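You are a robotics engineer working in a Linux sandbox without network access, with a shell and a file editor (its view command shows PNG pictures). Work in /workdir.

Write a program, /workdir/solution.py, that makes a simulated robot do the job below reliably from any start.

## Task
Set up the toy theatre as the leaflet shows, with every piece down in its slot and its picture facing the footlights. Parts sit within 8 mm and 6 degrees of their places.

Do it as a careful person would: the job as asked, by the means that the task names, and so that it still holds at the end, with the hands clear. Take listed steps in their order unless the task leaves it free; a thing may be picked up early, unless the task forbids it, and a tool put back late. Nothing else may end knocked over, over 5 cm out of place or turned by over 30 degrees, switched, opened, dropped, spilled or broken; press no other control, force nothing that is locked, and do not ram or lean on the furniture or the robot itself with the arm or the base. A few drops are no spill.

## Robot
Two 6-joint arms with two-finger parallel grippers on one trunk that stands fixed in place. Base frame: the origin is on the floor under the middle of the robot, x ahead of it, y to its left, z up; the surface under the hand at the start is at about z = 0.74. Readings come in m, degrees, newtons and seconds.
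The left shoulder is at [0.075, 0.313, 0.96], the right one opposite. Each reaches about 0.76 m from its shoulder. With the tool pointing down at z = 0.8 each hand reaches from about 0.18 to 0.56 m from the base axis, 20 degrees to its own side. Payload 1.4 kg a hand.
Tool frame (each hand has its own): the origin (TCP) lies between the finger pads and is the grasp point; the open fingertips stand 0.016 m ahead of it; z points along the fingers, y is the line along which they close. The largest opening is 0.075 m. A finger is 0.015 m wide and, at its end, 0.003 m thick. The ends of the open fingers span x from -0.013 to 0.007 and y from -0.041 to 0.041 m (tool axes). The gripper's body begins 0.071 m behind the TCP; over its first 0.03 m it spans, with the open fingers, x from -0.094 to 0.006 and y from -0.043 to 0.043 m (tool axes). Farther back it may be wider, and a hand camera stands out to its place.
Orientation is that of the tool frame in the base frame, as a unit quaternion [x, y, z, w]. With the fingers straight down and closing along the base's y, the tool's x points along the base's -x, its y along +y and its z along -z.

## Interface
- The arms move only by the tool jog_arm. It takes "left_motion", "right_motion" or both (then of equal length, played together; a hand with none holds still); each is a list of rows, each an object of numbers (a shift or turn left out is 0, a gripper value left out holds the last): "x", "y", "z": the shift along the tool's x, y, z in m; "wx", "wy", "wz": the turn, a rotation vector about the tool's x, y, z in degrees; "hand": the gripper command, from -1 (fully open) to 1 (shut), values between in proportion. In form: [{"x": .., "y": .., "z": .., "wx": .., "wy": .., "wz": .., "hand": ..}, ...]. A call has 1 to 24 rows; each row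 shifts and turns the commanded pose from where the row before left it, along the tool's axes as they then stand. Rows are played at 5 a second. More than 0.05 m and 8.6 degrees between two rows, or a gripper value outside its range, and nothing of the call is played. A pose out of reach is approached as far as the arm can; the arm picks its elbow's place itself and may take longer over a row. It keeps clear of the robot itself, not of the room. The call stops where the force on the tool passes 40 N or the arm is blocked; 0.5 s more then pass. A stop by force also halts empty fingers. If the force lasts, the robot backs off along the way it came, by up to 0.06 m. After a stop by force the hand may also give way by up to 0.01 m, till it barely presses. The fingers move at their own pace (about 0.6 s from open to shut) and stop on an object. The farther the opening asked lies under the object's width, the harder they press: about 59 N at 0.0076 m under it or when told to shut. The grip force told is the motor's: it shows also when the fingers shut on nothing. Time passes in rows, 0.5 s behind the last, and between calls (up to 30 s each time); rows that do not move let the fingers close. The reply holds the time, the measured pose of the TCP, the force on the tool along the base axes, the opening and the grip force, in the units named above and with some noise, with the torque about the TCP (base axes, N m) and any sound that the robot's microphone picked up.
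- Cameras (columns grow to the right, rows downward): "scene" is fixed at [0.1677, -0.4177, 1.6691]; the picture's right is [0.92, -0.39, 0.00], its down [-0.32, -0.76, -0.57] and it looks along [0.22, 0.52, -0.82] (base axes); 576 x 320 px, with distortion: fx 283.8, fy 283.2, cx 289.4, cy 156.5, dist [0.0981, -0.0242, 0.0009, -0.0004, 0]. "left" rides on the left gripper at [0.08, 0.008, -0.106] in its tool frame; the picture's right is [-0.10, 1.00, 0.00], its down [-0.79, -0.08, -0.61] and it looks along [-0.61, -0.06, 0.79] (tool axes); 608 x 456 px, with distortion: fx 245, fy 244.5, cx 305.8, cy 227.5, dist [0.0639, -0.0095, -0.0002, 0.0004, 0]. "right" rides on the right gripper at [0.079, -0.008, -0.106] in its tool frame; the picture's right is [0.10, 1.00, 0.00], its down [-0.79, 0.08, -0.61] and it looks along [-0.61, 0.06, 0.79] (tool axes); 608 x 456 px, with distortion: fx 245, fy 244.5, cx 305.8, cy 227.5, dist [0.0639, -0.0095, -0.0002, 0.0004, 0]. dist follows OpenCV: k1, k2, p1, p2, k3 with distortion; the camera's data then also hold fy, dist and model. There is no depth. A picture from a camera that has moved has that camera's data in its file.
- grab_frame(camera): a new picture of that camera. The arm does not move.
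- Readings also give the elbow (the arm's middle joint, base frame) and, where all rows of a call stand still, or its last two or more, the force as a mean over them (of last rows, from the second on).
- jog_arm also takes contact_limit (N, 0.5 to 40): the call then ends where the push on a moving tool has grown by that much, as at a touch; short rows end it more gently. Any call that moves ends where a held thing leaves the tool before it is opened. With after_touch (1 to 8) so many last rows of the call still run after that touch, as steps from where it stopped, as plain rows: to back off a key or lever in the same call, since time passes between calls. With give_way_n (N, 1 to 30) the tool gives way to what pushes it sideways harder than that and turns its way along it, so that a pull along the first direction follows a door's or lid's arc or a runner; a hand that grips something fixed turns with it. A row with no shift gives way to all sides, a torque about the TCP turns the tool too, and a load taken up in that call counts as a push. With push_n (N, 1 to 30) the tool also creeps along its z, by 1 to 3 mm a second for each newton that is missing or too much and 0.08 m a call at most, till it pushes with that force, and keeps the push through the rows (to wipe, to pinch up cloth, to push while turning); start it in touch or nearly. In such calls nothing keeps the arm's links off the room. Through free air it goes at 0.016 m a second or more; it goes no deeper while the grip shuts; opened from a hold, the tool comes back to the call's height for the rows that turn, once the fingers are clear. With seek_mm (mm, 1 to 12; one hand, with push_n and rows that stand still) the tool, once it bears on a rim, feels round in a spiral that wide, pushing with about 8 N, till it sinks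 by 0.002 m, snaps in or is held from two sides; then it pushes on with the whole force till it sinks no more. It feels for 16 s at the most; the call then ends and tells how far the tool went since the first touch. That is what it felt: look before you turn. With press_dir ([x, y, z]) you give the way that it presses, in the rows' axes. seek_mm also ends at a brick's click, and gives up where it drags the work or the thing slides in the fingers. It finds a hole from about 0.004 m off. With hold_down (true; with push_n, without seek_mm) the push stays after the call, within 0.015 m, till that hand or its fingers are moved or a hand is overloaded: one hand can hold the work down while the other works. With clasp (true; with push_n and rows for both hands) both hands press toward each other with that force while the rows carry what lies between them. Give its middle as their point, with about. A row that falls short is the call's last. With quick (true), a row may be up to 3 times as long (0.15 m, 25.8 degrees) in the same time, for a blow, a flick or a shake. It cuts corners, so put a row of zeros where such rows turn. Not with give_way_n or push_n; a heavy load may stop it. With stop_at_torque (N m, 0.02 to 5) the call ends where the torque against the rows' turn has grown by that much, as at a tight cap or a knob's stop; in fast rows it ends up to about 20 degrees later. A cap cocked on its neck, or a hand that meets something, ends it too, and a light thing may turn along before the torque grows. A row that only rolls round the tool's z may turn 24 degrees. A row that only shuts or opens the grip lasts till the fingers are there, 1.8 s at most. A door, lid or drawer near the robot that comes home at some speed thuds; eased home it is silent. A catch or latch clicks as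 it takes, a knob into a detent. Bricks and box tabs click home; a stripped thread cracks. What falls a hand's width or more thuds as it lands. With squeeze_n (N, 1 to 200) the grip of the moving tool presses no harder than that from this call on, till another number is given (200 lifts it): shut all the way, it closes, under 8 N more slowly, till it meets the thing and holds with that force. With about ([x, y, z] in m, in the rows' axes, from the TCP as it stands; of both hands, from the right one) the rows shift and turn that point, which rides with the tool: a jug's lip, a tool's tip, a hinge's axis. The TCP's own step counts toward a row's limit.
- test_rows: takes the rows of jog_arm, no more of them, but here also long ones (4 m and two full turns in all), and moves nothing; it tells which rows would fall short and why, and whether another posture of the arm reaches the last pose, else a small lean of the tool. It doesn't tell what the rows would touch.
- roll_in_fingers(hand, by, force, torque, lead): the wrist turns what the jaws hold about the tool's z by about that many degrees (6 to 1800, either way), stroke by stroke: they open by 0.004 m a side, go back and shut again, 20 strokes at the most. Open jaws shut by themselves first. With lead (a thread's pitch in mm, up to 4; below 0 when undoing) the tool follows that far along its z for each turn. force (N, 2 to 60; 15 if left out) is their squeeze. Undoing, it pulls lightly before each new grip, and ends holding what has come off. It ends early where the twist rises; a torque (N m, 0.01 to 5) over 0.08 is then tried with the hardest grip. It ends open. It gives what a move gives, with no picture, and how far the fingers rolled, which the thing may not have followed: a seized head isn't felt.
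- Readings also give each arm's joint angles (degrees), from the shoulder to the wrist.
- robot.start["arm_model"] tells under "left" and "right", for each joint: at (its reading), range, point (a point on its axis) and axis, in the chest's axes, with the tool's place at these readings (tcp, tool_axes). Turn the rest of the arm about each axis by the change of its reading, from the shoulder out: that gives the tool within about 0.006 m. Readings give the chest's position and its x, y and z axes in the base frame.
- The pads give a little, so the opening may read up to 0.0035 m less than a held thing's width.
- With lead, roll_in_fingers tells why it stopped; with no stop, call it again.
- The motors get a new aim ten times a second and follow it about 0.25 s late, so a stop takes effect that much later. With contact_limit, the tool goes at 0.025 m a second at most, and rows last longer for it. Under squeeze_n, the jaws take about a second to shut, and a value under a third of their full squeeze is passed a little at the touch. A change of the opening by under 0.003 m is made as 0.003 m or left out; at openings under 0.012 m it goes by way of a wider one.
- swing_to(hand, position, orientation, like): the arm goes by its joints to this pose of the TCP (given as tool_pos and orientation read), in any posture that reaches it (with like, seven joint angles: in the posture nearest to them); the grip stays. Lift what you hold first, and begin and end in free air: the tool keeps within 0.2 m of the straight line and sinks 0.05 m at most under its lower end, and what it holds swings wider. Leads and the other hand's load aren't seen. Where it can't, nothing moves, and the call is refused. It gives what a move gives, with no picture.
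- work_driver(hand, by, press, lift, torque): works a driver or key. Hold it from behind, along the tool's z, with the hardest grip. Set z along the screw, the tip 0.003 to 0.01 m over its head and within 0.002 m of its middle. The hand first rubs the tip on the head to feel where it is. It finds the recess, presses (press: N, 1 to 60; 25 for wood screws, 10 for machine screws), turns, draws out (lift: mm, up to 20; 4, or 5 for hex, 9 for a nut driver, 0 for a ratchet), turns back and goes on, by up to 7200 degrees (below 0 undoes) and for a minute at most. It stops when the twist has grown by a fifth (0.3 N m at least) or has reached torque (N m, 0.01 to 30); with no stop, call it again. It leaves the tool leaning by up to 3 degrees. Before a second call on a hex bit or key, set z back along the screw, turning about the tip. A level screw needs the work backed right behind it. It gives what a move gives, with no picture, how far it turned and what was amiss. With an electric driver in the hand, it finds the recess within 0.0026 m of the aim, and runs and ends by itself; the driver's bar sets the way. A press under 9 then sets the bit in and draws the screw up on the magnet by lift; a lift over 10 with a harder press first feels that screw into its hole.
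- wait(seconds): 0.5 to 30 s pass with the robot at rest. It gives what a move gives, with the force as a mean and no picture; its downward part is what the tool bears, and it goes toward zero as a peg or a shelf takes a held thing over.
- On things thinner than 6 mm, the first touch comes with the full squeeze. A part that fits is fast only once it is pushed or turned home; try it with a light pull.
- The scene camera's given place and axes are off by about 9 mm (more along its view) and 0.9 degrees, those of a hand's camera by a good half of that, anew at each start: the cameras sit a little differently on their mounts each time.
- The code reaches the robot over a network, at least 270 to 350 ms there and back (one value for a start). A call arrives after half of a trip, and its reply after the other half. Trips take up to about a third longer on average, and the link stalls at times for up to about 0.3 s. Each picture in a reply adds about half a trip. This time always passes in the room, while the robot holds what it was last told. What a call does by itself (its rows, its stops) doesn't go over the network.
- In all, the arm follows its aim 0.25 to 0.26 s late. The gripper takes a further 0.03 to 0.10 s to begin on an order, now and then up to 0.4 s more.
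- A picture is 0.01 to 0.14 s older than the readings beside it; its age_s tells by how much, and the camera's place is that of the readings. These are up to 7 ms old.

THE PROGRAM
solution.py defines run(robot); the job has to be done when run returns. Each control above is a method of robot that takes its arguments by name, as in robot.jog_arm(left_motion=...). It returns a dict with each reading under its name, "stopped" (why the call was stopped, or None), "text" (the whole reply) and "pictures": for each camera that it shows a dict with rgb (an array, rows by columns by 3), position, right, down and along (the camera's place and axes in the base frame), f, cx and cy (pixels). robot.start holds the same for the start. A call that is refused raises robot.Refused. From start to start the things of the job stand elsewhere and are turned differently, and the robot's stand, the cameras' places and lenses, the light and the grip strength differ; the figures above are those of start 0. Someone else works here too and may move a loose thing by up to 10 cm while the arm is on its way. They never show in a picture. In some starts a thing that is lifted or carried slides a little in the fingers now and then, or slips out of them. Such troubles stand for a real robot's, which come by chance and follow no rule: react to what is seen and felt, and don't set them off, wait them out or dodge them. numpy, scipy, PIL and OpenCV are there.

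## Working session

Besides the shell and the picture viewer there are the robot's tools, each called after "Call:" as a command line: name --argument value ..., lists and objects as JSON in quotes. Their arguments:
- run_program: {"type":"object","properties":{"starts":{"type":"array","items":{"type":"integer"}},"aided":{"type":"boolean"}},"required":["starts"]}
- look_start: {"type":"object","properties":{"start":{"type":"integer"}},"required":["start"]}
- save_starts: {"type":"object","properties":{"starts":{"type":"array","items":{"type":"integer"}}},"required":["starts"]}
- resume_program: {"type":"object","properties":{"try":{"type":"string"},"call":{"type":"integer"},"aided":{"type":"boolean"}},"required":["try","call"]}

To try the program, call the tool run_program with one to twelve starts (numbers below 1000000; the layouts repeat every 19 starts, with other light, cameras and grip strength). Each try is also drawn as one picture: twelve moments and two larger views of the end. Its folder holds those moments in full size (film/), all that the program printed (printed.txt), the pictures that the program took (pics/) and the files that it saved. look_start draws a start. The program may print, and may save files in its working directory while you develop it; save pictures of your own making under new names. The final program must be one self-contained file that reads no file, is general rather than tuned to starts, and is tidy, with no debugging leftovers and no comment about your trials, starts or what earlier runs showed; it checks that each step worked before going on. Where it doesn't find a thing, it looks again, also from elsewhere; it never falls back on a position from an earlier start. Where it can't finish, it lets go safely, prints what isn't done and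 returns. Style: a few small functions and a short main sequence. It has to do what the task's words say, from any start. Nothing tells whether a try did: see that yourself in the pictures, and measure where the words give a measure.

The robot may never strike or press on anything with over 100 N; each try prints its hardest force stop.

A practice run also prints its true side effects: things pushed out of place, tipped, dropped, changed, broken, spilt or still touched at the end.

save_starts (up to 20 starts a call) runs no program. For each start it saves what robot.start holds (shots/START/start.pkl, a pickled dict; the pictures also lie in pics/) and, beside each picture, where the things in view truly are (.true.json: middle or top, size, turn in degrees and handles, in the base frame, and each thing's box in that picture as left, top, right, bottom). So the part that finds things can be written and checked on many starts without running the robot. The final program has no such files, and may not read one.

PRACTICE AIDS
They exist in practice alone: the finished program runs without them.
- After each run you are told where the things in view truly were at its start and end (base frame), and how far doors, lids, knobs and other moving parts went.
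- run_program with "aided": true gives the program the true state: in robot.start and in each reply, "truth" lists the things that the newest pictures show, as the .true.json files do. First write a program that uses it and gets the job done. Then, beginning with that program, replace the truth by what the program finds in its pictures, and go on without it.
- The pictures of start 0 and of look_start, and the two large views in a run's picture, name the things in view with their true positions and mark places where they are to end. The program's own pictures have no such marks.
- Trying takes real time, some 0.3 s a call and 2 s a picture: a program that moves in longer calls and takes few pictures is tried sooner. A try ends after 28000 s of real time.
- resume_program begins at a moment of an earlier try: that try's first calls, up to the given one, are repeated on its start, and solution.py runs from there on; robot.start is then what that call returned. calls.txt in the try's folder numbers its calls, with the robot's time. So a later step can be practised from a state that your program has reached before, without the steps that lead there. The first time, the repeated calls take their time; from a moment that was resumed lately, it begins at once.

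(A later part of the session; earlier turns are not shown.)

```bash
cd /workdir && cat src/00_head.py src/10_things.py src/20_arm.py
```

```text
"""Sets up the toy theatre: finds the boards, then seats every part in the order of the leaflet.

Lengths are in metres and angles in radians; only the drawings of the things are in millimetres.
"""
from types import SimpleNamespace

import cv2
import numpy as np
from scipy.spatial.distance import cdist
from scipy.spatial.transform import Rotation

MM = 0.001
DEG = np.pi / 180
UP = np.array([0.0, 0.0, 1.0])
RNG = np.random.default_rng(1)


# ---------------------------------------------------------------- poses

def rigid(shift=(0, 0, 0), turn=(0, 0, 0)):
    pose = np.eye(4)
    pose[:3, :3] = cv2.Rodrigues(np.array(turn, float))[0]
    pose[:3, 3] = shift
    return pose


def inverse(pose):
    return np.linalg.inv(pose)


def carried(pose, points):
    return points @ pose[:3, :3].T + pose[:3, 3]


def twist_between(a, b):
    """Shift and turn from pose a to pose b, in the axes of a."""
    step = inverse(a) @ b
    return np.r_[step[:3, 3], Rotation.from_matrix(step[:3, :3]).as_rotvec()]


def adjoint(pose):
    """Takes a twist in the axes of the pose to the outer axes."""
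    out = np.zeros((6, 6))
    out[:3, :3] = out[3:, 3:] = pose[:3, :3]
    out[:3, 3:] = np.cross(pose[:3, 3], pose[:3, :3].T).T
    return out


def carried_twists(twists, point):
    """How a point moves with each of the twists (columns)."""
    return twists[:3] + np.cross(twists[3:].T, point).T


def norm(vectors):
    return np.sqrt((vectors * vectors).sum(-1))


def unit(vectors):
    return vectors / np.maximum(norm(vectors), 1e-12)[..., None]


def spread(shift_mm, turn_deg):
    """Standard deviations of a twist."""
    return np.r_[np.ones(3) * shift_mm * MM, np.ones(3) * turn_deg * DEG]


# ---------------------------------------------------------------- drawings of the things

COLOURS = dict(
    unknown=(0, 0, 0), table=(198, 130, 62), pine=(200, 160, 100), pine_side=(147, 105, 60), oak=(188, 140, 86),
    oak_side=(104, 60, 28), hole=(64, 40, 20), ply=(199, 158, 97), finger=(45, 42, 40), paper=(220, 210, 190),
    blue=(48, 68, 92), teal=(48, 94, 78), green=(73, 98, 42), olive=(102, 79, 37), brown=(130, 80, 38), bark=(73, 49, 23),
    grey=(134, 120, 96), slate=(74, 65, 49), black=(55, 37, 26), red=(133, 40, 31), gold=(176, 130, 52),
    white=(204, 190, 160), cream=(203, 180, 136), sea=(63, 89, 91), hill=(106, 110, 88), sun=(209, 173, 78),
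    cloud=(212, 200, 173), haze=(187, 168, 132), mist=(159, 161, 144), air=(119, 143, 151))
BLENDING = ('haze', 'mist', 'air')
INK = {name: i for i, name in enumerate(COLOURS)}
PALETTE = np.array(list(COLOURS.values()), np.float32)
TABLE_Z = 0.74
TAB_DEPTH = 22
SLOT_WIDTH = 5.6


def box(left, right, low, high):
    return [(left, low), (right, low), (right, high), (left, high)]


def mirrored(half):
    return half + [(-x, y) for x, y in half[::-1] if x]


def oval(x, y, half_width, half_height):
    angles = np.arange(24) * np.pi / 12
    return list(zip(x + half_width * np.cos(angles), y + half_height * np.sin(angles)))


def waves(count, half_width, height):
    steps = np.arange(4 * count + 1)
    crest = zip(half_width * (1 - steps / (2 * count)), height - 8.5 * np.abs(np.sin(np.pi * steps / 4)))
    return [(half_width, 0), *crest, (-half_width, 0)]


def bands(*tops_and_inks):
    """Level stripes of paint, from the bottom up."""
    tops = [0, *tops_and_inks[::2]]
    return [(ink, box(-200, 200, low, high)) for low, high, ink in zip(tops, tops[1:], tops_and_inks[1::2])]


def along_lines(starts, ends, step=0.001):
    """Evenly spaced points on straight lines, and the direction of each."""
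    counts = np.maximum(np.round(norm(ends - starts) / step).astype(int), 1)
    line = np.repeat(np.arange(len(starts)), counts)
    part = np.concatenate([(np.arange(n) + 0.5) / n for n in counts])
    return starts[line] + part[:, None] * (ends - starts)[line], unit(ends - starts)[line]


class Shape:
    """An outline in x and y, drawn out along z from `back` to `front`, with paint on its front."""
    CELL = 0.25 * MM

    def __init__(self, outline, back, front, ground, rim, paint=()):
        self.outline = np.array(outline, float) * MM
        self.back, self.front, self.ground, self.rim = back * MM, front * MM, INK[ground], INK[rim]
        self.low = np.r_[self.outline.min(0), self.back]
        self.high = np.r_[self.outline.max(0), self.front]
        self.origin = self.low[:2] - 0.03
        self.picture = np.zeros(((self.high[:2] + 0.03 - self.origin) / self.CELL).astype(int)[::-1], np.uint8)
        self._fill(self.outline, self.ground)
        inside = (self.picture > 0).astype(np.uint8)
        patches = [np.array(patch, float) * MM for _, patch in paint]
        for (ink, _), patch in zip(paint, patches):
            self._fill(patch, INK[ink])
        self.picture *= inside
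        self.field = self.CELL * (cv2.distanceTransform(1 - inside, cv2.DIST_L2, 5) - cv2.distanceTransform(inside, cv2.DIST_L2, 5))
        self.edge_points, self.edge_ways = self._edges([patch for (ink, _), patch in zip(paint, patches) if ink not in BLENDING])

    def _fill(self, polygon, ink):
        cells = ((polygon - self.origin) / self.CELL - 0.5) * 16
        cv2.fillPoly(self.picture, [np.round(cells).astype(np.int32)], ink, shift=4)

    def _edges(self, patches):
        def at(polygon, z):
            return np.c_[polygon, np.full(len(polygon), z)]

        faces = [self.front] if self.front - self.back > 0.01 else [self.front, self.back]
        points, ways = along_lines(np.vstack([at(self.outline, z) for z in faces]), np.vstack([at(np.roll(self.outline, 1, 0), z) for z in faces]))
        for patch in patches:
            more, more_ways = along_lines(at(patch, self.front), at(np.roll(patch, 1, 0), self.front))
            keep = self.read(self.field, more) < -0.001
            points, ways = np.vstack([points, more[keep]]), np.vstack([ways, more_ways[keep]])
        _, first = np.unique(np.round(points / (0.2 * MM)), axis=0, return_index=True)
        first.sort()
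        return points[first], ways[first]

    def read(self, raster, points):
        cells = ((points[..., :2] - self.origin) / self.CELL).astype(int)
        return raster[np.clip(cells[..., 1], 0, raster.shape[0] - 1), np.clip(cells[..., 0], 0, raster.shape[1] - 1)]

    def distance(self, points):
        """How far points (own axes) are from the shape; below zero inside it."""
        near = np.clip(points[..., :2], self.origin, self.high[:2] + 0.03)
        aside = self.read(self.field, near) + 0.7 * norm(points[..., :2] - near)
        over = np.maximum(points[..., 2] - self.front, self.back - points[..., 2])
        return np.hypot(np.maximum(aside, 0), np.maximum(over, 0)) + np.minimum(np.maximum(aside, over), 0)

    def hit(self, eye, rays):
        """Where rays (own axes) first meet the shape: the multiple of each ray, and the ink there."""
        depth, ink = np.full(len(rays), np.inf), np.zeros(len(rays), int)
        rays = np.where(np.abs(rays) < 1e-9, 1e-9, rays)
        a, b = (self.low - eye) / rays, (self.high - eye) / rays
        near = np.flatnonzero(np.maximum(np.minimum(a, b).max(1), 0) <= np.maximum(a, b).min(1))
        rays = rays[near]
        start = self.outline - eye[:2]
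        side = np.roll(self.outline, 1, 0) - self.outline
        slant = rays[:, :1] * side[:, 1] - rays[:, 1:2] * side[:, 0] + 1e-15
        reach = (start[:, 0] * side[:, 1] - start[:, 1] * side[:, 0]) / slant
        part = (start[:, 0] * rays[:, 1:2] - start[:, 1] * rays[:, :1]) / slant
        z = eye[2] + reach * rays[:, 2:]
        to_rim = np.where((part >= 0) & (part <= 1) & (z >= self.back) & (z <= self.front) & (reach > 0), reach, np.inf).min(1)
        from_front = eye[2] > self.front
        to_face = ((self.front if from_front else self.back) - eye[2]) / rays[:, 2]
        face_ink = self.read(self.picture, eye + to_face[:, None] * rays)
        to_face[(face_ink == 0) | (to_face <= 0)] = np.inf
        depth[near] = np.minimum(to_rim, to_face)
        ink[near] = np.where(to_face < to_rim, face_ink if from_front else self.ground, self.rim)
        return depth, ink


def cutout(figure, tabs, seat, stock, paint):
    """A piece of scenery. Tabs are (middle, length); seat is its place on the stage, stock its holder and place there."""
    outline = list(figure)
    for middle, length in tabs:
        tab = [(middle - length / 2, 0), (middle - length / 2, -TAB_DEPTH), (middle + length / 2, -TAB_DEPTH), (middle + length / 2, 0)]
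        foot = [i for i in range(len(outline)) if outline[i - 1][1] == outline[i][1] == 0 and outline[i - 1][0] < middle < outline[i][0]]
        outline[foot[0]:foot[0]] = tab
    return SimpleNamespace(shape=Shape(outline, -2.5, 2.5, 'ply', 'ply', paint), tabs=tabs, seat=seat, stock=stock)


ARCH = mirrored([(0, 133), (46, 139), (70, 127.5), (99, 118), (99, 0), (135, 0), (135, 170), (0, 194)])
CUTOUTS = {
    'teal wave': cutout(waves(5, 66, 29), [(0, 90)], (0, -8), ('right holder', 60, -30), bands(29, 'white') + [('teal', waves(5, 66, 26.2))]),
    'blue wave': cutout(waves(4, 58, 50), [(0, 70)], (0, 60), ('left holder', 0, -30), bands(50, 'white') + [('blue', waves(4, 58, 46.8))]),
    'ship': cutout([(32, 0), (46.5, 31), (35, 31), (22, 71.5), (8.5, 87), (8.5, 98), (-9, 98), (-9, 87), (-25.5, 71.5), (-33.5, 31), (-43, 31), (-33, 0)],
                   [(0, 36)], (5, 26), ('right holder', -70.6, -30),
                   bands(8, 'blue', 19.4, 'black', 25.2, 'gold', 31, 'black', 86.7, 'cream', 98, 'red')),
    'castle': cutout(mirrored([(27.5, 0), (26, 25), (19.5, 30), (19.5, 109), (23.5, 113), (23.5, 130), (12.5, 130), (12.5, 124), (5.5, 124), (5.5, 130)]),
                     [(0, 30)], (88, 60), ('left holder', -60, 30),
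                     bands(29.7, 'green', 130, 'grey') + [('black', box(-4, 4, y, y + 15)) for y in (50, 90)]),
    'lighthouse': cutout(mirrored([(27, 0), (24, 22), (16, 29.5), (12, 104), (13.7, 104), (13.7, 108), (9, 108), (9, 122), (0, 136)]),
                         [(0, 30)], (-88, 60), ('right holder', 60, 30),
                         bands(29.5, 'slate', 46, 'white', 62, 'red', 78, 'white', 94, 'red', 104, 'white', 108, 'black', 122, 'gold', 136, 'black')),
    'tree': cutout(mirrored([(26, 0), (24, 16), (7.5, 17.5), (6.5, 36), (24, 46), (28, 78), (25, 105), (17, 130), (0, 146)]),
                   [(0, 30)], (100, -36), ('left holder', 60, 30),
                   bands(16, 'olive', 146, 'green') + [('bark', mirrored([(8, 16), (7, 36), (0, 85)]))]),
    'cliff': cutout([(27, 0), (22, 28), (12.5, 55), (14, 80), (6.5, 105), (10, 128), (-1, 139), (-27, 142), (-27, 0)],
                    [(0, 30)], (-100, -36), ('right holder', -60, 30), bands(124.3, 'brown', 142, 'green')),
    'sky': cutout(mirrored([(115, 0), (115, 160)]), [(-60, 40), (60, 40)], (0, 96), ('left holder', 0, 90),
                  bands(51.5, 'sea', 90, 'haze', 125, 'mist', 160, 'air')
                  + [('hill', [(-112, 51.5), (-14, 51.5), (-70, 70)]), ('sun', oval(35.5, 85, 14.3, 14.3))]
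                  + [('cloud', oval(x, y, 35, 8)) for x, y in ((-59.5, 126.5), (-9.5, 106.5), (55.5, 136.5))]),
    'arch': cutout(ARCH, [(-116.3, 24), (116.3, 24)], (0, -72), ('right holder', 0, 90),
                   bands(194, 'gold') + [('red', mirrored([(0, 134.3), (46, 140.5), (70, 129), (100.5, 119.3), (100.5, 0), (136, 0), (136, 165.3), (0, 189)])),
                                         ('gold', box(-140, 140, 149.5, 156.5)), ('gold', oval(0, 172, 16, 11.3)), ('blue', oval(0, 172, 11, 7))]
                   + [patch for x in (-117, 117) for patch in (('cream', box(x - 12.5, x + 12.5, 17, 132)),
                                                               ('gold', box(x - 16.5, x + 16, 7, 17)), ('gold', box(x - 16.5, x + 16, 132, 141.5)))]),
}
LAMP_SEATS = [(-60, -100), (60, -100)]


def slots(cutouts_and_places):
    return [('hole', box(x + middle - (length + 1) / 2, x + middle + (length + 1) / 2, y - SLOT_WIDTH / 2, y + SLOT_WIDTH / 2))
            for piece, (x, y) in cutouts_and_places for middle, length in piece.tabs]


def sockets(places):
    return [('hole', box(x - 3.9, x + 3.9, y - 3.9, y + 3.9)) for x, y in places]


def holder(name):
    stock = [(piece, piece.stock[1:]) for piece in CUTOUTS.values() if piece.stock[0] == name]
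    return Shape(box(-137.5, 137.5, -110, 110), -32, 0, 'pine', 'pine_side', slots(stock) + sockets([(0, -85)]))


BOARDS = {
    'stage': Shape(box(-140, 140, -117.5, 117.5), -48, 0, 'oak', 'oak_side',
                   slots((piece, piece.seat) for piece in CUTOUTS.values()) + sockets(LAMP_SEATS)),
    'left holder': holder('left holder'),
    'right holder': holder('right holder'),
    'leaflet': Shape(box(-210, 210, 0, 300), -40, 0, 'paper', 'unknown',
                     [('brown', box(93, 176, 13, 84)), ('brown', [(-188, 214), (-93, 194), (-72, 240), (-165, 252)])]),
}


def board_pose(name, x, y, turn):
    place = rigid((x, y, TABLE_Z), (0, 0, turn))
    return place @ (rigid(turn=(61.5 * DEG, 0, 0)) if name == 'leaflet' else rigid((0, 0, -BOARDS[name].back)))


def standing(x, y):
    """Pose, on a board, of a part that stands at (x, y) mm with its picture to the board's front."""
    return rigid((x * MM, y * MM, 0), (np.pi / 2, 0, 0))


# ---------------------------------------------------------------- the arms
# Joint angles are counted so that both arms are alike: swing, shoulder, elbow, pitch, yaw and roll.

SIDES = {'left': 1, 'right': -1}
UPPER_ARM, FOREARM, FOREARM_KINK, WRIST = 0.264, 0.2522, 13.76 * DEG, 0.074
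WRIST_TO_TCP = np.array([0.0444, 0, 0.1662])
JOINT_LOW = np.array([-110, -60, 28, -88, -88, -118]) * DEG
JOINT_HIGH = np.array([110, 118, 165, 88, 88, 118]) * DEG
OPEN = 0.075
LINK_BALLS = 12


def camera_mount(side):
    sign = SIDES[side]
    return rigid((0.0795, 0.0078 * sign, -0.1057), (0, 0, (90 + 5.59 * sign) * DEG)) @ rigid(turn=(-37.76 * DEG, 0, 0))


def finger_outlines(gap):
    """The two fingers as their own camera sees them, from the inner root round the tip to the outer root."""
    one = np.array([(-46, 2, -30.4), (-18.4, 0.4, 1.4), (-5.3, 0.3, 15.6), (4.5, 0.5, 16), (6.1, 2.7, 16.1), (5.9, 7.9, -11.5), (6.7, 23.1, -50.4)])
    one = one * MM + [0, gap / 2, 0]
    return one, (one * [1, -1, 1])[::-1]


def shoulder(side):
    return np.array([0.06, 0.3 * SIDES[side], 0.96])


def arm_geometry(side, q):
    """Tool pose, and a point on and the direction of each joint's axis. Takes many postures at once."""
    def leaning(angle):
        return ahead * np.sin(angle)[..., None] + UP * np.cos(angle)[..., None]

    swing, lift, bend, pitch, yaw, roll = np.moveaxis(q, -1, 0)
    ahead = np.stack([np.cos(swing), np.sin(swing), 0 * swing], -1)
    across = np.cross(UP, ahead)
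    root = shoulder(side) + 0 * ahead
    top = root + 0.02 * ahead
    elbow = top + UPPER_ARM * leaning(lift)
    wrist = elbow + FOREARM * leaning(lift + bend - FOREARM_KINK)
    link = leaning(lift + bend + pitch)
    centre = wrist + WRIST * link
    normal = np.cross(link, across)
    z = link * np.cos(yaw)[..., None] + across * np.sin(yaw)[..., None]
    x = -normal * np.cos(roll)[..., None] + np.cross(normal, z) * np.sin(roll)[..., None]
    pose = np.zeros(swing.shape + (4, 4))
    pose[..., :3, :] = np.stack([x, np.cross(z, x), z, centre + WRIST_TO_TCP[0] * x + WRIST_TO_TCP[2] * z], -1)
    pose[..., 3, 3] = 1
    return pose, np.stack([root, top, elbow, wrist, centre, centre], -2), np.stack([UP + 0 * x, across, across, across, normal, z], -2)


def tool_pose(side, q):
    return arm_geometry(side, q)[0]


def joint_angles(side, pose):
    """The posture that brings the tool to a pose. Takes many poses at once."""
    x, y, z, tcp = np.moveaxis(pose[..., :3, :], -1, 0)
    centre = tcp - WRIST_TO_TCP[0] * x - WRIST_TO_TCP[2] * z - shoulder(side)
    swing = np.arctan2(centre[..., 1], centre[..., 0])
    ahead = np.stack([np.cos(swing), np.sin(swing), 0 * swing], -1)
    across = np.cross(UP, ahead)
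    slope = np.arctan2((z * ahead).sum(-1), z[..., 2]) % (2 * np.pi)
    normal = np.cross(ahead * np.sin(slope)[..., None] + UP * np.cos(slope)[..., None], across)
    out = norm(centre[..., :2]) - 0.02 - WRIST * np.sin(slope)
    high = centre[..., 2] - WRIST * np.cos(slope)
    fold = np.arccos(np.clip((out ** 2 + high ** 2 - UPPER_ARM ** 2 - FOREARM ** 2) / (2 * UPPER_ARM * FOREARM), -1, 1))
    lift = np.arctan2(out, high) - np.arctan2(FOREARM * np.sin(fold), UPPER_ARM + FOREARM * np.cos(fold))
    bend = fold + FOREARM_KINK
    yaw = np.arcsin(np.clip((z * across).sum(-1), -1, 1))
    roll = np.arctan2((y * normal).sum(-1), -(x * normal).sum(-1))
    return np.stack([swing, lift, bend, slope - lift - bend, yaw, roll], -1)


def joint_room(q):
    """How far a posture is from the nearest joint limit."""
    return np.minimum(q - JOINT_LOW, JOINT_HIGH - q).min(-1)


def hand_balls(gap):
    """Balls (x, y, z, radius in the tool's axes) that fill the fingers, the gripper and its camera."""
    finger = [(12, 1.5, 3.5, (3, -3, -8)), (4, 2, 4, (3, -4, -12)), (-6, 3, 5, (2, -9, -20)), (-18, 5, 7, (0, -14, -28)),
              (-33, 8, 9.5, (-2, -21, -40)), (-52, 12, 13, (-6, -26, -46, -66))]
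    balls = [(x, sign * (gap / 2 / MM + y), z, r) for z, y, r, xs in finger for x in xs for sign in (-1, 1)]
    balls += [(x, y, -82, 18) for x in (-9, -32, -56, -79) for y in (-34, 0, 34)]
    balls += [(-44, 0, z, 33) for z in (-110, -140, -170)]
    balls += [(x, 0, -122, 10) for x in (0, 20, 40, 60)] + [(92, 0, -120, 22)]
    return np.array(balls) * MM


def arm_balls(side, q, gap):
    """Centres (base axes) and radii of balls that fill the hand and the arm; the hand's come first."""
    pose, joints, axes = arm_geometry(side, q)
    hand = hand_balls(gap)
    top, elbow, wrist, centre = (joints[..., i, :] for i in (1, 2, 3, 4))
    links = [(centre + 0.055 * axes[..., 4, :], 0.035), (centre + 0.08 * axes[..., 4, :], 0.035), (wrist, 0.042), (elbow, 0.05)]
    links += [(wrist + (elbow - wrist) * t, 0.038) for t in (0.2, 0.4, 0.6, 0.8)]
    links += [(elbow + (top - elbow) * t, 0.045) for t in (0.25, 0.5, 0.75, 1)]
    in_hand = hand[:, :3] @ np.swapaxes(pose[..., :3, :3], -1, -2) + pose[..., None, :3, 3]
    return np.concatenate([in_hand, np.stack([p for p, _ in links], -2)], -2), np.r_[hand[:, 3], [r for _, r in links]]


def read_posture(side, reading):
    sign, angles = SIDES[side], np.array(reading[side + '_joint angles'])
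    pose = tool_pose(side, np.array([-sign * angles[0], angles[1], angles[3], angles[4], sign * (angles[5] - 90), -sign * angles[6]]) * DEG)
    pose[:3, 3] = reading[side + '_tool_pos']
    return joint_angles(side, pose)


def camera_pose(picture):
    return rigid(picture['position'], Rotation.from_matrix(np.c_[picture['right'], picture['down'], picture['along']]).as_rotvec())
```

```bash
cd /workdir && cat src/30_scene.py src/40_vision.py
```

```text
# ---------------------------------------------------------------- what is known, and how well
# One Kalman filter holds the errors of the arms, of the cameras' mounts and of every thing's pose.

class Frame:
    """A pose relative to a parent frame. Its six errors are part of the scene's state."""

    def __init__(self, scene, parent, local, deviation, shape=None, name=None):
        self.scene, self.parent, self.local, self.shape, self.name = scene, parent, local, shape, name
        self.part = scene.add(self, deviation)

    def pose(self):
        error = self.scene.error[self.part]
        own = self.local @ rigid(error[:3], error[3:])
        return own if self.parent is None else self.parent.pose() @ own

    def twists(self):
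        """How the frame moves (twist in base axes) with each of the scene's errors."""
        out = np.zeros((6, len(self.scene.error))) if self.parent is None else self.parent.twists()
        out[:, self.part] = adjoint(self.pose())
        return out

    def absorb(self, error):
        self.local = self.local @ rigid(error[:3], error[3:])

    def doubt(self, deviation):
        self.scene.covariance[self.part, self.part] += np.diag(deviation ** 2)

    def may_have_slid(self, shift_mm, turn_deg):
        """Adds doubt about where the frame is on the table, and how it is turned."""
        root = np.kron(np.eye(2), self.pose()[:3, :3].T) * [shift_mm * MM, shift_mm * MM, 0, 0, 0, turn_deg * DEG]
        self.scene.covariance[self.part, self.part] += root @ root.T

    def put(self, parent, local, deviation):
        """Forgets the old pose and takes a new one."""
        self.parent, self.local = parent, local
        self.scene.covariance[self.part] = self.scene.covariance[:, self.part] = 0
        self.doubt(deviation)

    def hang_on(self, parent):
        """Keeps the pose, and what is known about it, under a new parent."""
        pose, twists = self.pose(), self.twists()
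        change = np.eye(len(self.scene.error))
        change[self.part] = adjoint(inverse(pose)) @ (twists - (parent.twists() if parent else 0))
        self.scene.covariance = change @ self.scene.covariance @ change.T
        self.parent, self.local = parent, inverse(parent.pose()) @ pose if parent else pose


class Linkage:
    """The true pose of a tool. The arm's foot and joints stand off their readings by fixed amounts and by some play."""
    OFFSET = np.array([0.6, 0.7, 0.7, 2.5, 1.5, 2.5]) * DEG
    PLAY = np.array([0.15, 0.15, 0.15, 0.25, 0.2, 0.2]) * DEG

    def __init__(self, scene, side, q):
        self.scene, self.side, self.q = scene, side, q
        self.foot = Frame(scene, None, np.eye(4), spread(np.array([14, 10, 4]), 0.2))
        self.part = scene.add(self, np.r_[self.OFFSET, self.PLAY])
        self.errors = np.zeros(12)
        scene.know(carried_twists(self.twists(), self.pose()[:3, 3]), np.zeros(3), 4 * MM)

    def offsets(self):
        errors = self.errors + self.scene.error[self.part]
        return errors[:6] + errors[6:]

    def pose(self):
        return self.foot.pose() @ tool_pose(self.side, self.q + self.offsets())

    def twists(self):
        _, points, axes = arm_geometry(self.side, self.q + self.offsets())
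        out = self.foot.twists()
        out[:, self.part] = np.tile(np.c_[np.cross(points, axes), axes].T, 2)
        return out

    def absorb(self, error):
        self.errors = self.errors + error

    def went_to(self, q):
        """The farther a joint goes, the less of its former play remains."""
        way = np.abs(q - self.q)
        kept = np.exp(-(way + 0.3 * way.max()) / (8 * DEG))
        fade = np.ones(len(self.scene.error))
        play = slice(self.part.start + 6, self.part.stop)
        fade[play] = kept
        self.scene.covariance *= np.outer(fade, fade)
        self.scene.covariance[play, play] += np.diag(self.PLAY ** 2 * (1 - kept ** 2))
        self.errors[6:] *= kept
        self.q = q


class Scene:
    """All frames, and their joint uncertainty. `error` is a correction that is being tried and isn't absorbed yet."""

    def __init__(self):
        self.frames, self.things = [], {}
        self.error, self.covariance = np.zeros(0), np.zeros((0, 0))

    def add(self, frame, deviation):
        first = len(self.error)
        self.frames.append(frame)
        self.error = np.r_[self.error, 0 * deviation]
        self.covariance = np.pad(self.covariance, (0, len(deviation)))
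        self.covariance[first:, first:] = np.diag(deviation ** 2)
        return slice(first, len(self.error))

    def place(self, name, shape, parent, local, deviation):
        if name in self.things:
            self.things[name].put(parent, local, deviation)
        else:
            self.things[name] = Frame(self, parent, local, deviation, shape, name)
        return self.things[name]

    def state(self):
        return [(frame, frame.parent, frame.local) for frame in self.things.values()], len(self.frames), self.covariance.copy()

    def restore(self, state):
        """Takes back what was placed since the state was noted."""
        places, count, self.covariance = state
        self.things.clear()
        for frame, parent, local in places:
            self.things[frame.name], frame.parent, frame.local = frame, parent, local
        self.frames, self.error = self.frames[:count], np.zeros(len(self.covariance))

    def with_riders(self, thing):
        return [thing] + [other for other in self.things.values() if other.parent is thing]

    def solve(self, slopes, misses, weights):
        """The correction that fits these measurements, taken at the present one, and the covariance that goes with it."""
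        weighted = slopes.T * weights
        covariance = np.linalg.solve(np.eye(len(self.error)) + self.covariance @ (weighted @ slopes), self.covariance)
        return covariance @ (weighted @ (misses + slopes @ self.error)), (covariance + covariance.T) / 2

    def accept(self, error, covariance):
        for frame in self.frames:
            frame.absorb(error[frame.part])
        self.error, self.covariance = 0 * error, covariance

    def know(self, slopes, misses, deviation):
        self.accept(*self.solve(slopes, misses, np.ones(len(misses)) / deviation ** 2))

    def cast(self, eye, rays):
        """What rays (base axes) meet first: the multiple of each ray, and the ink there."""
        depth = (TABLE_Z - eye[2]) / np.minimum(rays[:, 2], -1e-6)
        ink = np.where(np.abs(eye[0] + depth * rays[:, 0] - 0.5) < 0.42, INK['table'], INK['unknown'])
        for thing in self.things.values():
            back = inverse(thing.pose())
            its_depth, its_ink = thing.shape.hit(carried(back, eye), rays @ back[:3, :3].T)
            ink = np.where(its_depth < depth, its_ink, ink)
            depth = np.minimum(its_depth, depth)
        return depth, ink


# ---------------------------------------------------------------- matching drawings to pictures

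TONES = np.array([[0.2, 0.2, 0.2], [1, -1, 0], [0.4, 0.4, -0.8]], np.float32)
PROFILE = np.arange(-3.5, 4)
DIRECTIONS = 12


def tones(rgb):
    """Lightness, redness and yellowness, whose steps don't depend on exposure or colour cast."""
    return np.log(np.maximum(rgb, 0) + 25) @ TONES.T


def pick(image, spots):
    """Interpolated values at an array of (column, row) spots."""
    spots = spots.astype(np.float32).reshape(len(spots), -1, 2)
    return cv2.remap(image, spots[..., 0], spots[..., 1], cv2.INTER_LINEAR, borderMode=cv2.BORDER_REPLICATE)


class View:
    """An undistorted picture, with the frame of the camera that took it."""

    def __init__(self, picture, frame):
        self.frame, self.maps, self.fits = frame, {}, {}
        self.focal, self.centre = np.array([picture['f'], picture['fy']]), np.array([picture['cx'], picture['cy']])
        lens = np.array([[picture['f'], 0, picture['cx']], [0, picture['fy'], picture['cy']], [0, 0, 1]])
        self.size = np.array(picture['rgb'].shape[1::-1])
        across, down = cv2.initUndistortRectifyMap(lens, np.array(picture['dist'], float), None, lens, tuple(self.size), cv2.CV_32FC1)
        self.rgb = cv2.remap(np.float32(picture['rgb']), across, down, cv2.INTER_CUBIC)
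        self.tones = tones(self.rgb)
        self.clear = np.uint8((across > 4) & (across < self.size[0] - 5) & (down > 4) & (down < self.size[1] - 5))
        self.clear[[0, -1]] = self.clear[:, [0, -1]] = 0

    def project(self, points):
        """Spots of points given in the camera's axes."""
        return points[..., :2] / np.maximum(points[..., 2:], 0.01) * self.focal + self.centre

    def rays(self, spots):
        flat = (spots.reshape(-1, 2) - self.centre) / self.focal
        return np.c_[flat, np.ones(len(flat))] @ self.frame.pose()[:3, :3].T

    def cells(self, spots):
        cells = np.clip(spots + 0.5, 0, self.size - 1).astype(np.int32)
        return cells[..., 1] * self.size[0] + cells[..., 0]

    def shows(self, spots):
        return self.clear.ravel()[self.cells(spots)] > 0

    def cover(self, centres, radii):
        """Leaves out the parts of the picture that lie behind these balls."""
        local = carried(inverse(self.frame.pose()), centres)
        for spot, point, radius in zip(self.project(local), local, radii):
            if point[2] > radius:
                reach = self.focal[0] * radius * norm(point) / point[2] ** 2
                cv2.circle(self.clear, tuple(int(x) for x in spot), int(reach + 3), 0, -1)

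    def cover_fingers(self, gap):
        """Leaves out the camera's own fingers and gripper."""
        back = inverse(self.frame.local)
        roots = np.array([(-0.09, gap / 2, -0.072), (0.007, gap / 2 + 0.026, -0.06), (0.007, gap / 2 + 0.026, -0.072)])
        body = np.array([(x, y, z) for x in (-0.09, 0.007) for y in (-0.066, 0.066) for z in (-0.06, -0.1)])
        one, other = finger_outlines(gap)
        for part in (np.vstack([one, roots]), np.vstack([other, roots * [1, -1, 1]]), body):
            hull = cv2.convexHull(np.int32(self.project(carried(back, part))))
            cv2.fillPoly(self.clear, [hull], 0)
            cv2.polylines(self.clear, [hull], True, 0, 9)

    def steps_near(self, reach):
        """For each tone and direction, the strongest step of that kind within some pixels."""
        if reach not in self.maps:
            soft = cv2.GaussianBlur(self.tones, (0, 0), 0.8)
            across, down = (cv2.Sobel(soft, cv2.CV_32F, *order, scale=1 / 8) * self.clear[..., None] for order in ((1, 0), (0, 1)))
            size = across ** 2 + down ** 2 + 1e-9
            disc = cv2.getStructuringElement(cv2.MORPH_ELLIPSE, (2 * reach + 1,) * 2)
            maps = []
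            for angle in np.arange(DIRECTIONS) * 2 * np.pi / DIRECTIONS:
                step = np.maximum(across * np.float32(np.cos(angle)) + down * np.float32(np.sin(angle)), 0)
                step *= step ** 2 / size > 0.8
                maps.append(np.moveaxis(cv2.dilate(np.uint8(np.minimum(step * 1000, 255)), disc), -1, 0).reshape(3, -1))
            self.maps[reach] = np.array(maps).ravel()
        return self.maps[reach]


class Edges:
    """Points on the edges of some things that a view should show, with the steps in tone expected across them."""

    def __init__(self, view, things, spacing=3.0):
        self.view, self.things, self.scene = view, things, view.frame.scene
        self.owner = np.concatenate([np.full(len(thing.shape.edge_points), i) for i, thing in enumerate(things)])
        self.own_points = np.vstack([thing.shape.edge_points for thing in things])
        ways = np.vstack([thing.shape.edge_ways for thing in things])
        points = self.points()
        self.spots = view.project(points)
        course = view.project(self.points(ways * 0.001)) - self.spots
        self.normals = unit(course[:, ::-1] * [1, -1])
        seen = (points[:, 2] > 0.03) & view.shows(self.spots)
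        self.keep(seen & (np.diff(np.floor(np.cumsum(norm(course) * seen) / spacing), prepend=0) > 0))
        if len(self.owner):
            self.expect()

    def __len__(self):
        return len(self.owner)

    def keep(self, chosen):
        for name in ('owner', 'own_points', 'spots', 'normals', 'steps'):
            if hasattr(self, name):
                setattr(self, name, getattr(self, name)[chosen])

    def points(self, shift=0):
        """The points in the camera's axes, as things stand now."""
        back = inverse(self.view.frame.pose())
        poses = np.array([back @ thing.pose() for thing in self.things])[self.owner]
        return np.einsum('nij,nj->ni', poses[:, :3, :3], self.own_points + shift) + poses[:, :3, 3]

    def inks(self):
        """The inks across each edge, and whether the edge itself is in plain sight."""
        rays = self.view.rays(self.spots[:, None] + PROFILE[:, None] * self.normals[:, None])
        depth, ink = (x.reshape(len(self), -1) for x in self.scene.cast(self.view.frame.pose()[:3, 3], rays))
        own = self.points()[:, 2]
        return ink, (depth[:, 3:5].max(1) > own * 0.985) & (depth[:, 3:5].min(1) > own * 0.95)

    def expect(self):
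        ink, in_sight = self.inks()
        blur = np.exp(-0.5 * (PROFILE[:, None] - PROFILE) ** 2)
        colours = np.einsum('ab,nbc->nac', blur / blur.sum(1, keepdims=True), PALETTE[ink])
        self.steps = np.diff(tones(colours), axis=1) * np.exp(-np.arange(-3, 4) ** 2 / 10)[:, None]
        self.keep(in_sight & (ink[:, 3] != ink[:, 4]) & (ink != INK['unknown']).all(1) & (norm(self.steps[:, 3]) > 0.03))

    def drift(self):
        """How each point moves in the camera's axes, and its spot in the picture, with the scene's errors."""
        camera, points = self.view.frame.pose(), self.points()
        against = self.view.frame.twists()
        twists = np.array([adjoint(inverse(camera)) @ (thing.twists() - against) for thing in self.things])[self.owner]
        moves = twists[:, :3] + np.cross(twists[:, 3:], points[:, :, None], axis=1)
        slopes = moves[:, :2] - (points[:, :2] / points[:, 2:])[..., None] * moves[:, 2:]
        return moves, slopes * (self.view.focal / points[:, 2:])[..., None]

    def match(self, reach):
        """For each point: how far along its normal the expected step lies in the picture, and whether it was found."""
        spots = self.view.project(self.points())
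        offsets = np.arange(-reach - 4.5, reach + 5)
        line = spots[:, None] + offsets[:, None] * self.normals[:, None]
        aside = self.normals[:, None, ::-1] * [1, -1]
        steps = np.diff(sum(pick(self.view.tones, line + k * aside) for k in (-1, 0, 1)) / 3, axis=1)
        windows = np.lib.stride_tricks.sliding_window_view(steps, 7, axis=1)
        size = (self.steps ** 2).sum((1, 2))[:, None]
        gain = np.einsum('nsct,ntc->ns', windows, self.steps) / size
        likeness = gain / np.sqrt((windows ** 2 @ np.exp(-np.arange(-3, 4) ** 2 / 5)).sum(2) / size + 0.08)
        before, at, after = gain[:, :-2], gain[:, 1:-1], gain[:, 2:]
        shifts = np.arange(-reach, reach + 1)
        merit = np.where((at >= before) & (at >= after) & (at < 4), likeness[:, 1:-1], 0)
        best = np.arange(len(self)), np.argmax(merit - 0.25 * np.abs(shifts) / reach, 1)
        fine = 0.5 * (after - before)[best] / np.maximum((2 * at - before - after)[best], 1e-6)
        return shifts[best[1]] + np.clip(fine, -1, 1), merit[best] > 0.68


class FingerEdges(Edges):
    """The outline of a camera's own open fingers."""

    def inks(self):
        return np.tile(np.where(PROFILE > 0, INK['pine'], INK['finger']), (len(self), 1)), np.ones(len(self), bool)


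def hunt(edges, tries=1500, count=1):
    """Corrections, among those that the uncertainty allows, under which the edges fall near steps of their kind."""
    scene, view = edges.scene, edges.view
    few = RNG.permutation(len(edges))[:160]
    points, steps = edges.points()[few], edges.steps[few, 3]
    moves, slopes = (x[few] for x in edges.drift())
    sizes, ways = np.linalg.eigh(scene.covariance)
    root = ways * np.sqrt(np.maximum(sizes, 0))
    _, pixels, modes = np.linalg.svd(slopes.reshape(-1, len(root)) @ root / np.sqrt(len(few)), full_matrices=False)
    modes, pixels = root @ modes[pixels > 0.7].T, pixels[pixels > 0.7]
    if not len(pixels) or pixels[0] < 1.2:
        return [0 * scene.error]
    moves = np.float32(moves @ modes).reshape(-1, len(pixels)).T
    heading = np.arctan2(edges.normals[few, 1], edges.normals[few, 0])[:, None] + np.pi * (steps < 0)
    layers = (np.round(heading * DIRECTIONS / (2 * np.pi)).astype(np.int32) % DIRECTIONS * 3 + np.arange(3)) * view.clear.size
    enough = np.float32(np.minimum(450 * np.abs(steps), 150) + 1)
    weights = np.float32(steps ** 2 / (steps ** 2).sum(1, keepdims=True) / enough)
    guesses = RNG.standard_normal((tries, len(pixels)))
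    for reach in [r for r in (7, 7, 4, 4, 2, 2) if r < 1.7 * pixels[0] or r == 2]:
        cells = view.cells(view.project(np.float32(points) + (np.float32(guesses) @ moves).reshape(len(guesses), -1, 3)))
        found = (np.minimum(view.steps_near(reach)[cells[..., None] + layers], enough) * weights).sum(2)
        scores = ((found - 0.35) * view.clear.ravel()[cells]).mean(1) - 0.003 * (guesses ** 2).sum(1)
        ranked = guesses[np.argsort(-scores)]
        best = ranked[:40]
        guesses = np.vstack([best, np.repeat(best, 20, 0) + RNG.standard_normal((800, len(pixels))) * np.minimum(0.6, 0.6 * reach / pixels)])
    chosen = []
    for guess in ranked[:200]:
        if len(chosen) < count and all(norm((guess - other) * pixels) > 8 for other in chosen):
            chosen.append(guess)
    return [modes @ guess for guess in chosen]


def refine(view, things, start, kind=Edges):
    """Fits things to a view from a trial correction on. Tells how many of their edge points then match; absorbs nothing."""
    scene = view.frame.scene
    scene.error, fit = start, None
    for reaches in ((5, 3), (3, 2, 2)):
        edges = kind(view, things)
        if len(edges) < 12:
            fit = None
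            break
        for reach in reaches:
            shifts, found = edges.match(reach)
            slopes = np.einsum('na,nas->ns', edges.normals, edges.drift()[1])
            noise = 1 + (0.7 * MM * view.focal[0] / edges.points()[:, 2]) ** 2
            error = scene.error
            for _ in range(3):
                left = shifts - slopes @ (error - scene.error)
                error, covariance = scene.solve(slopes, shifts, found / noise / (1 + (left / (0.45 * reach)) ** 2) ** 2)
            scene.error = error
        fit = SimpleNamespace(error=error, covariance=covariance, edges=edges, good=found & (np.abs(left) < 0.7 + 0.3 * np.sqrt(noise)))
        fit.share, fit.merit = fit.good.mean(), (fit.good - 0.35).sum()
    scene.error = 0 * start
    return fit


def best_fit(view, things, tries=1500, count=1, kind=Edges):
    edges = kind(view, things)
    if len(edges) < 12:
        return None
    fits = [refine(view, things, start, kind) for start in hunt(edges, tries, count)]
    return max((fit for fit in fits if fit), key=lambda fit: fit.merit, default=None)
```

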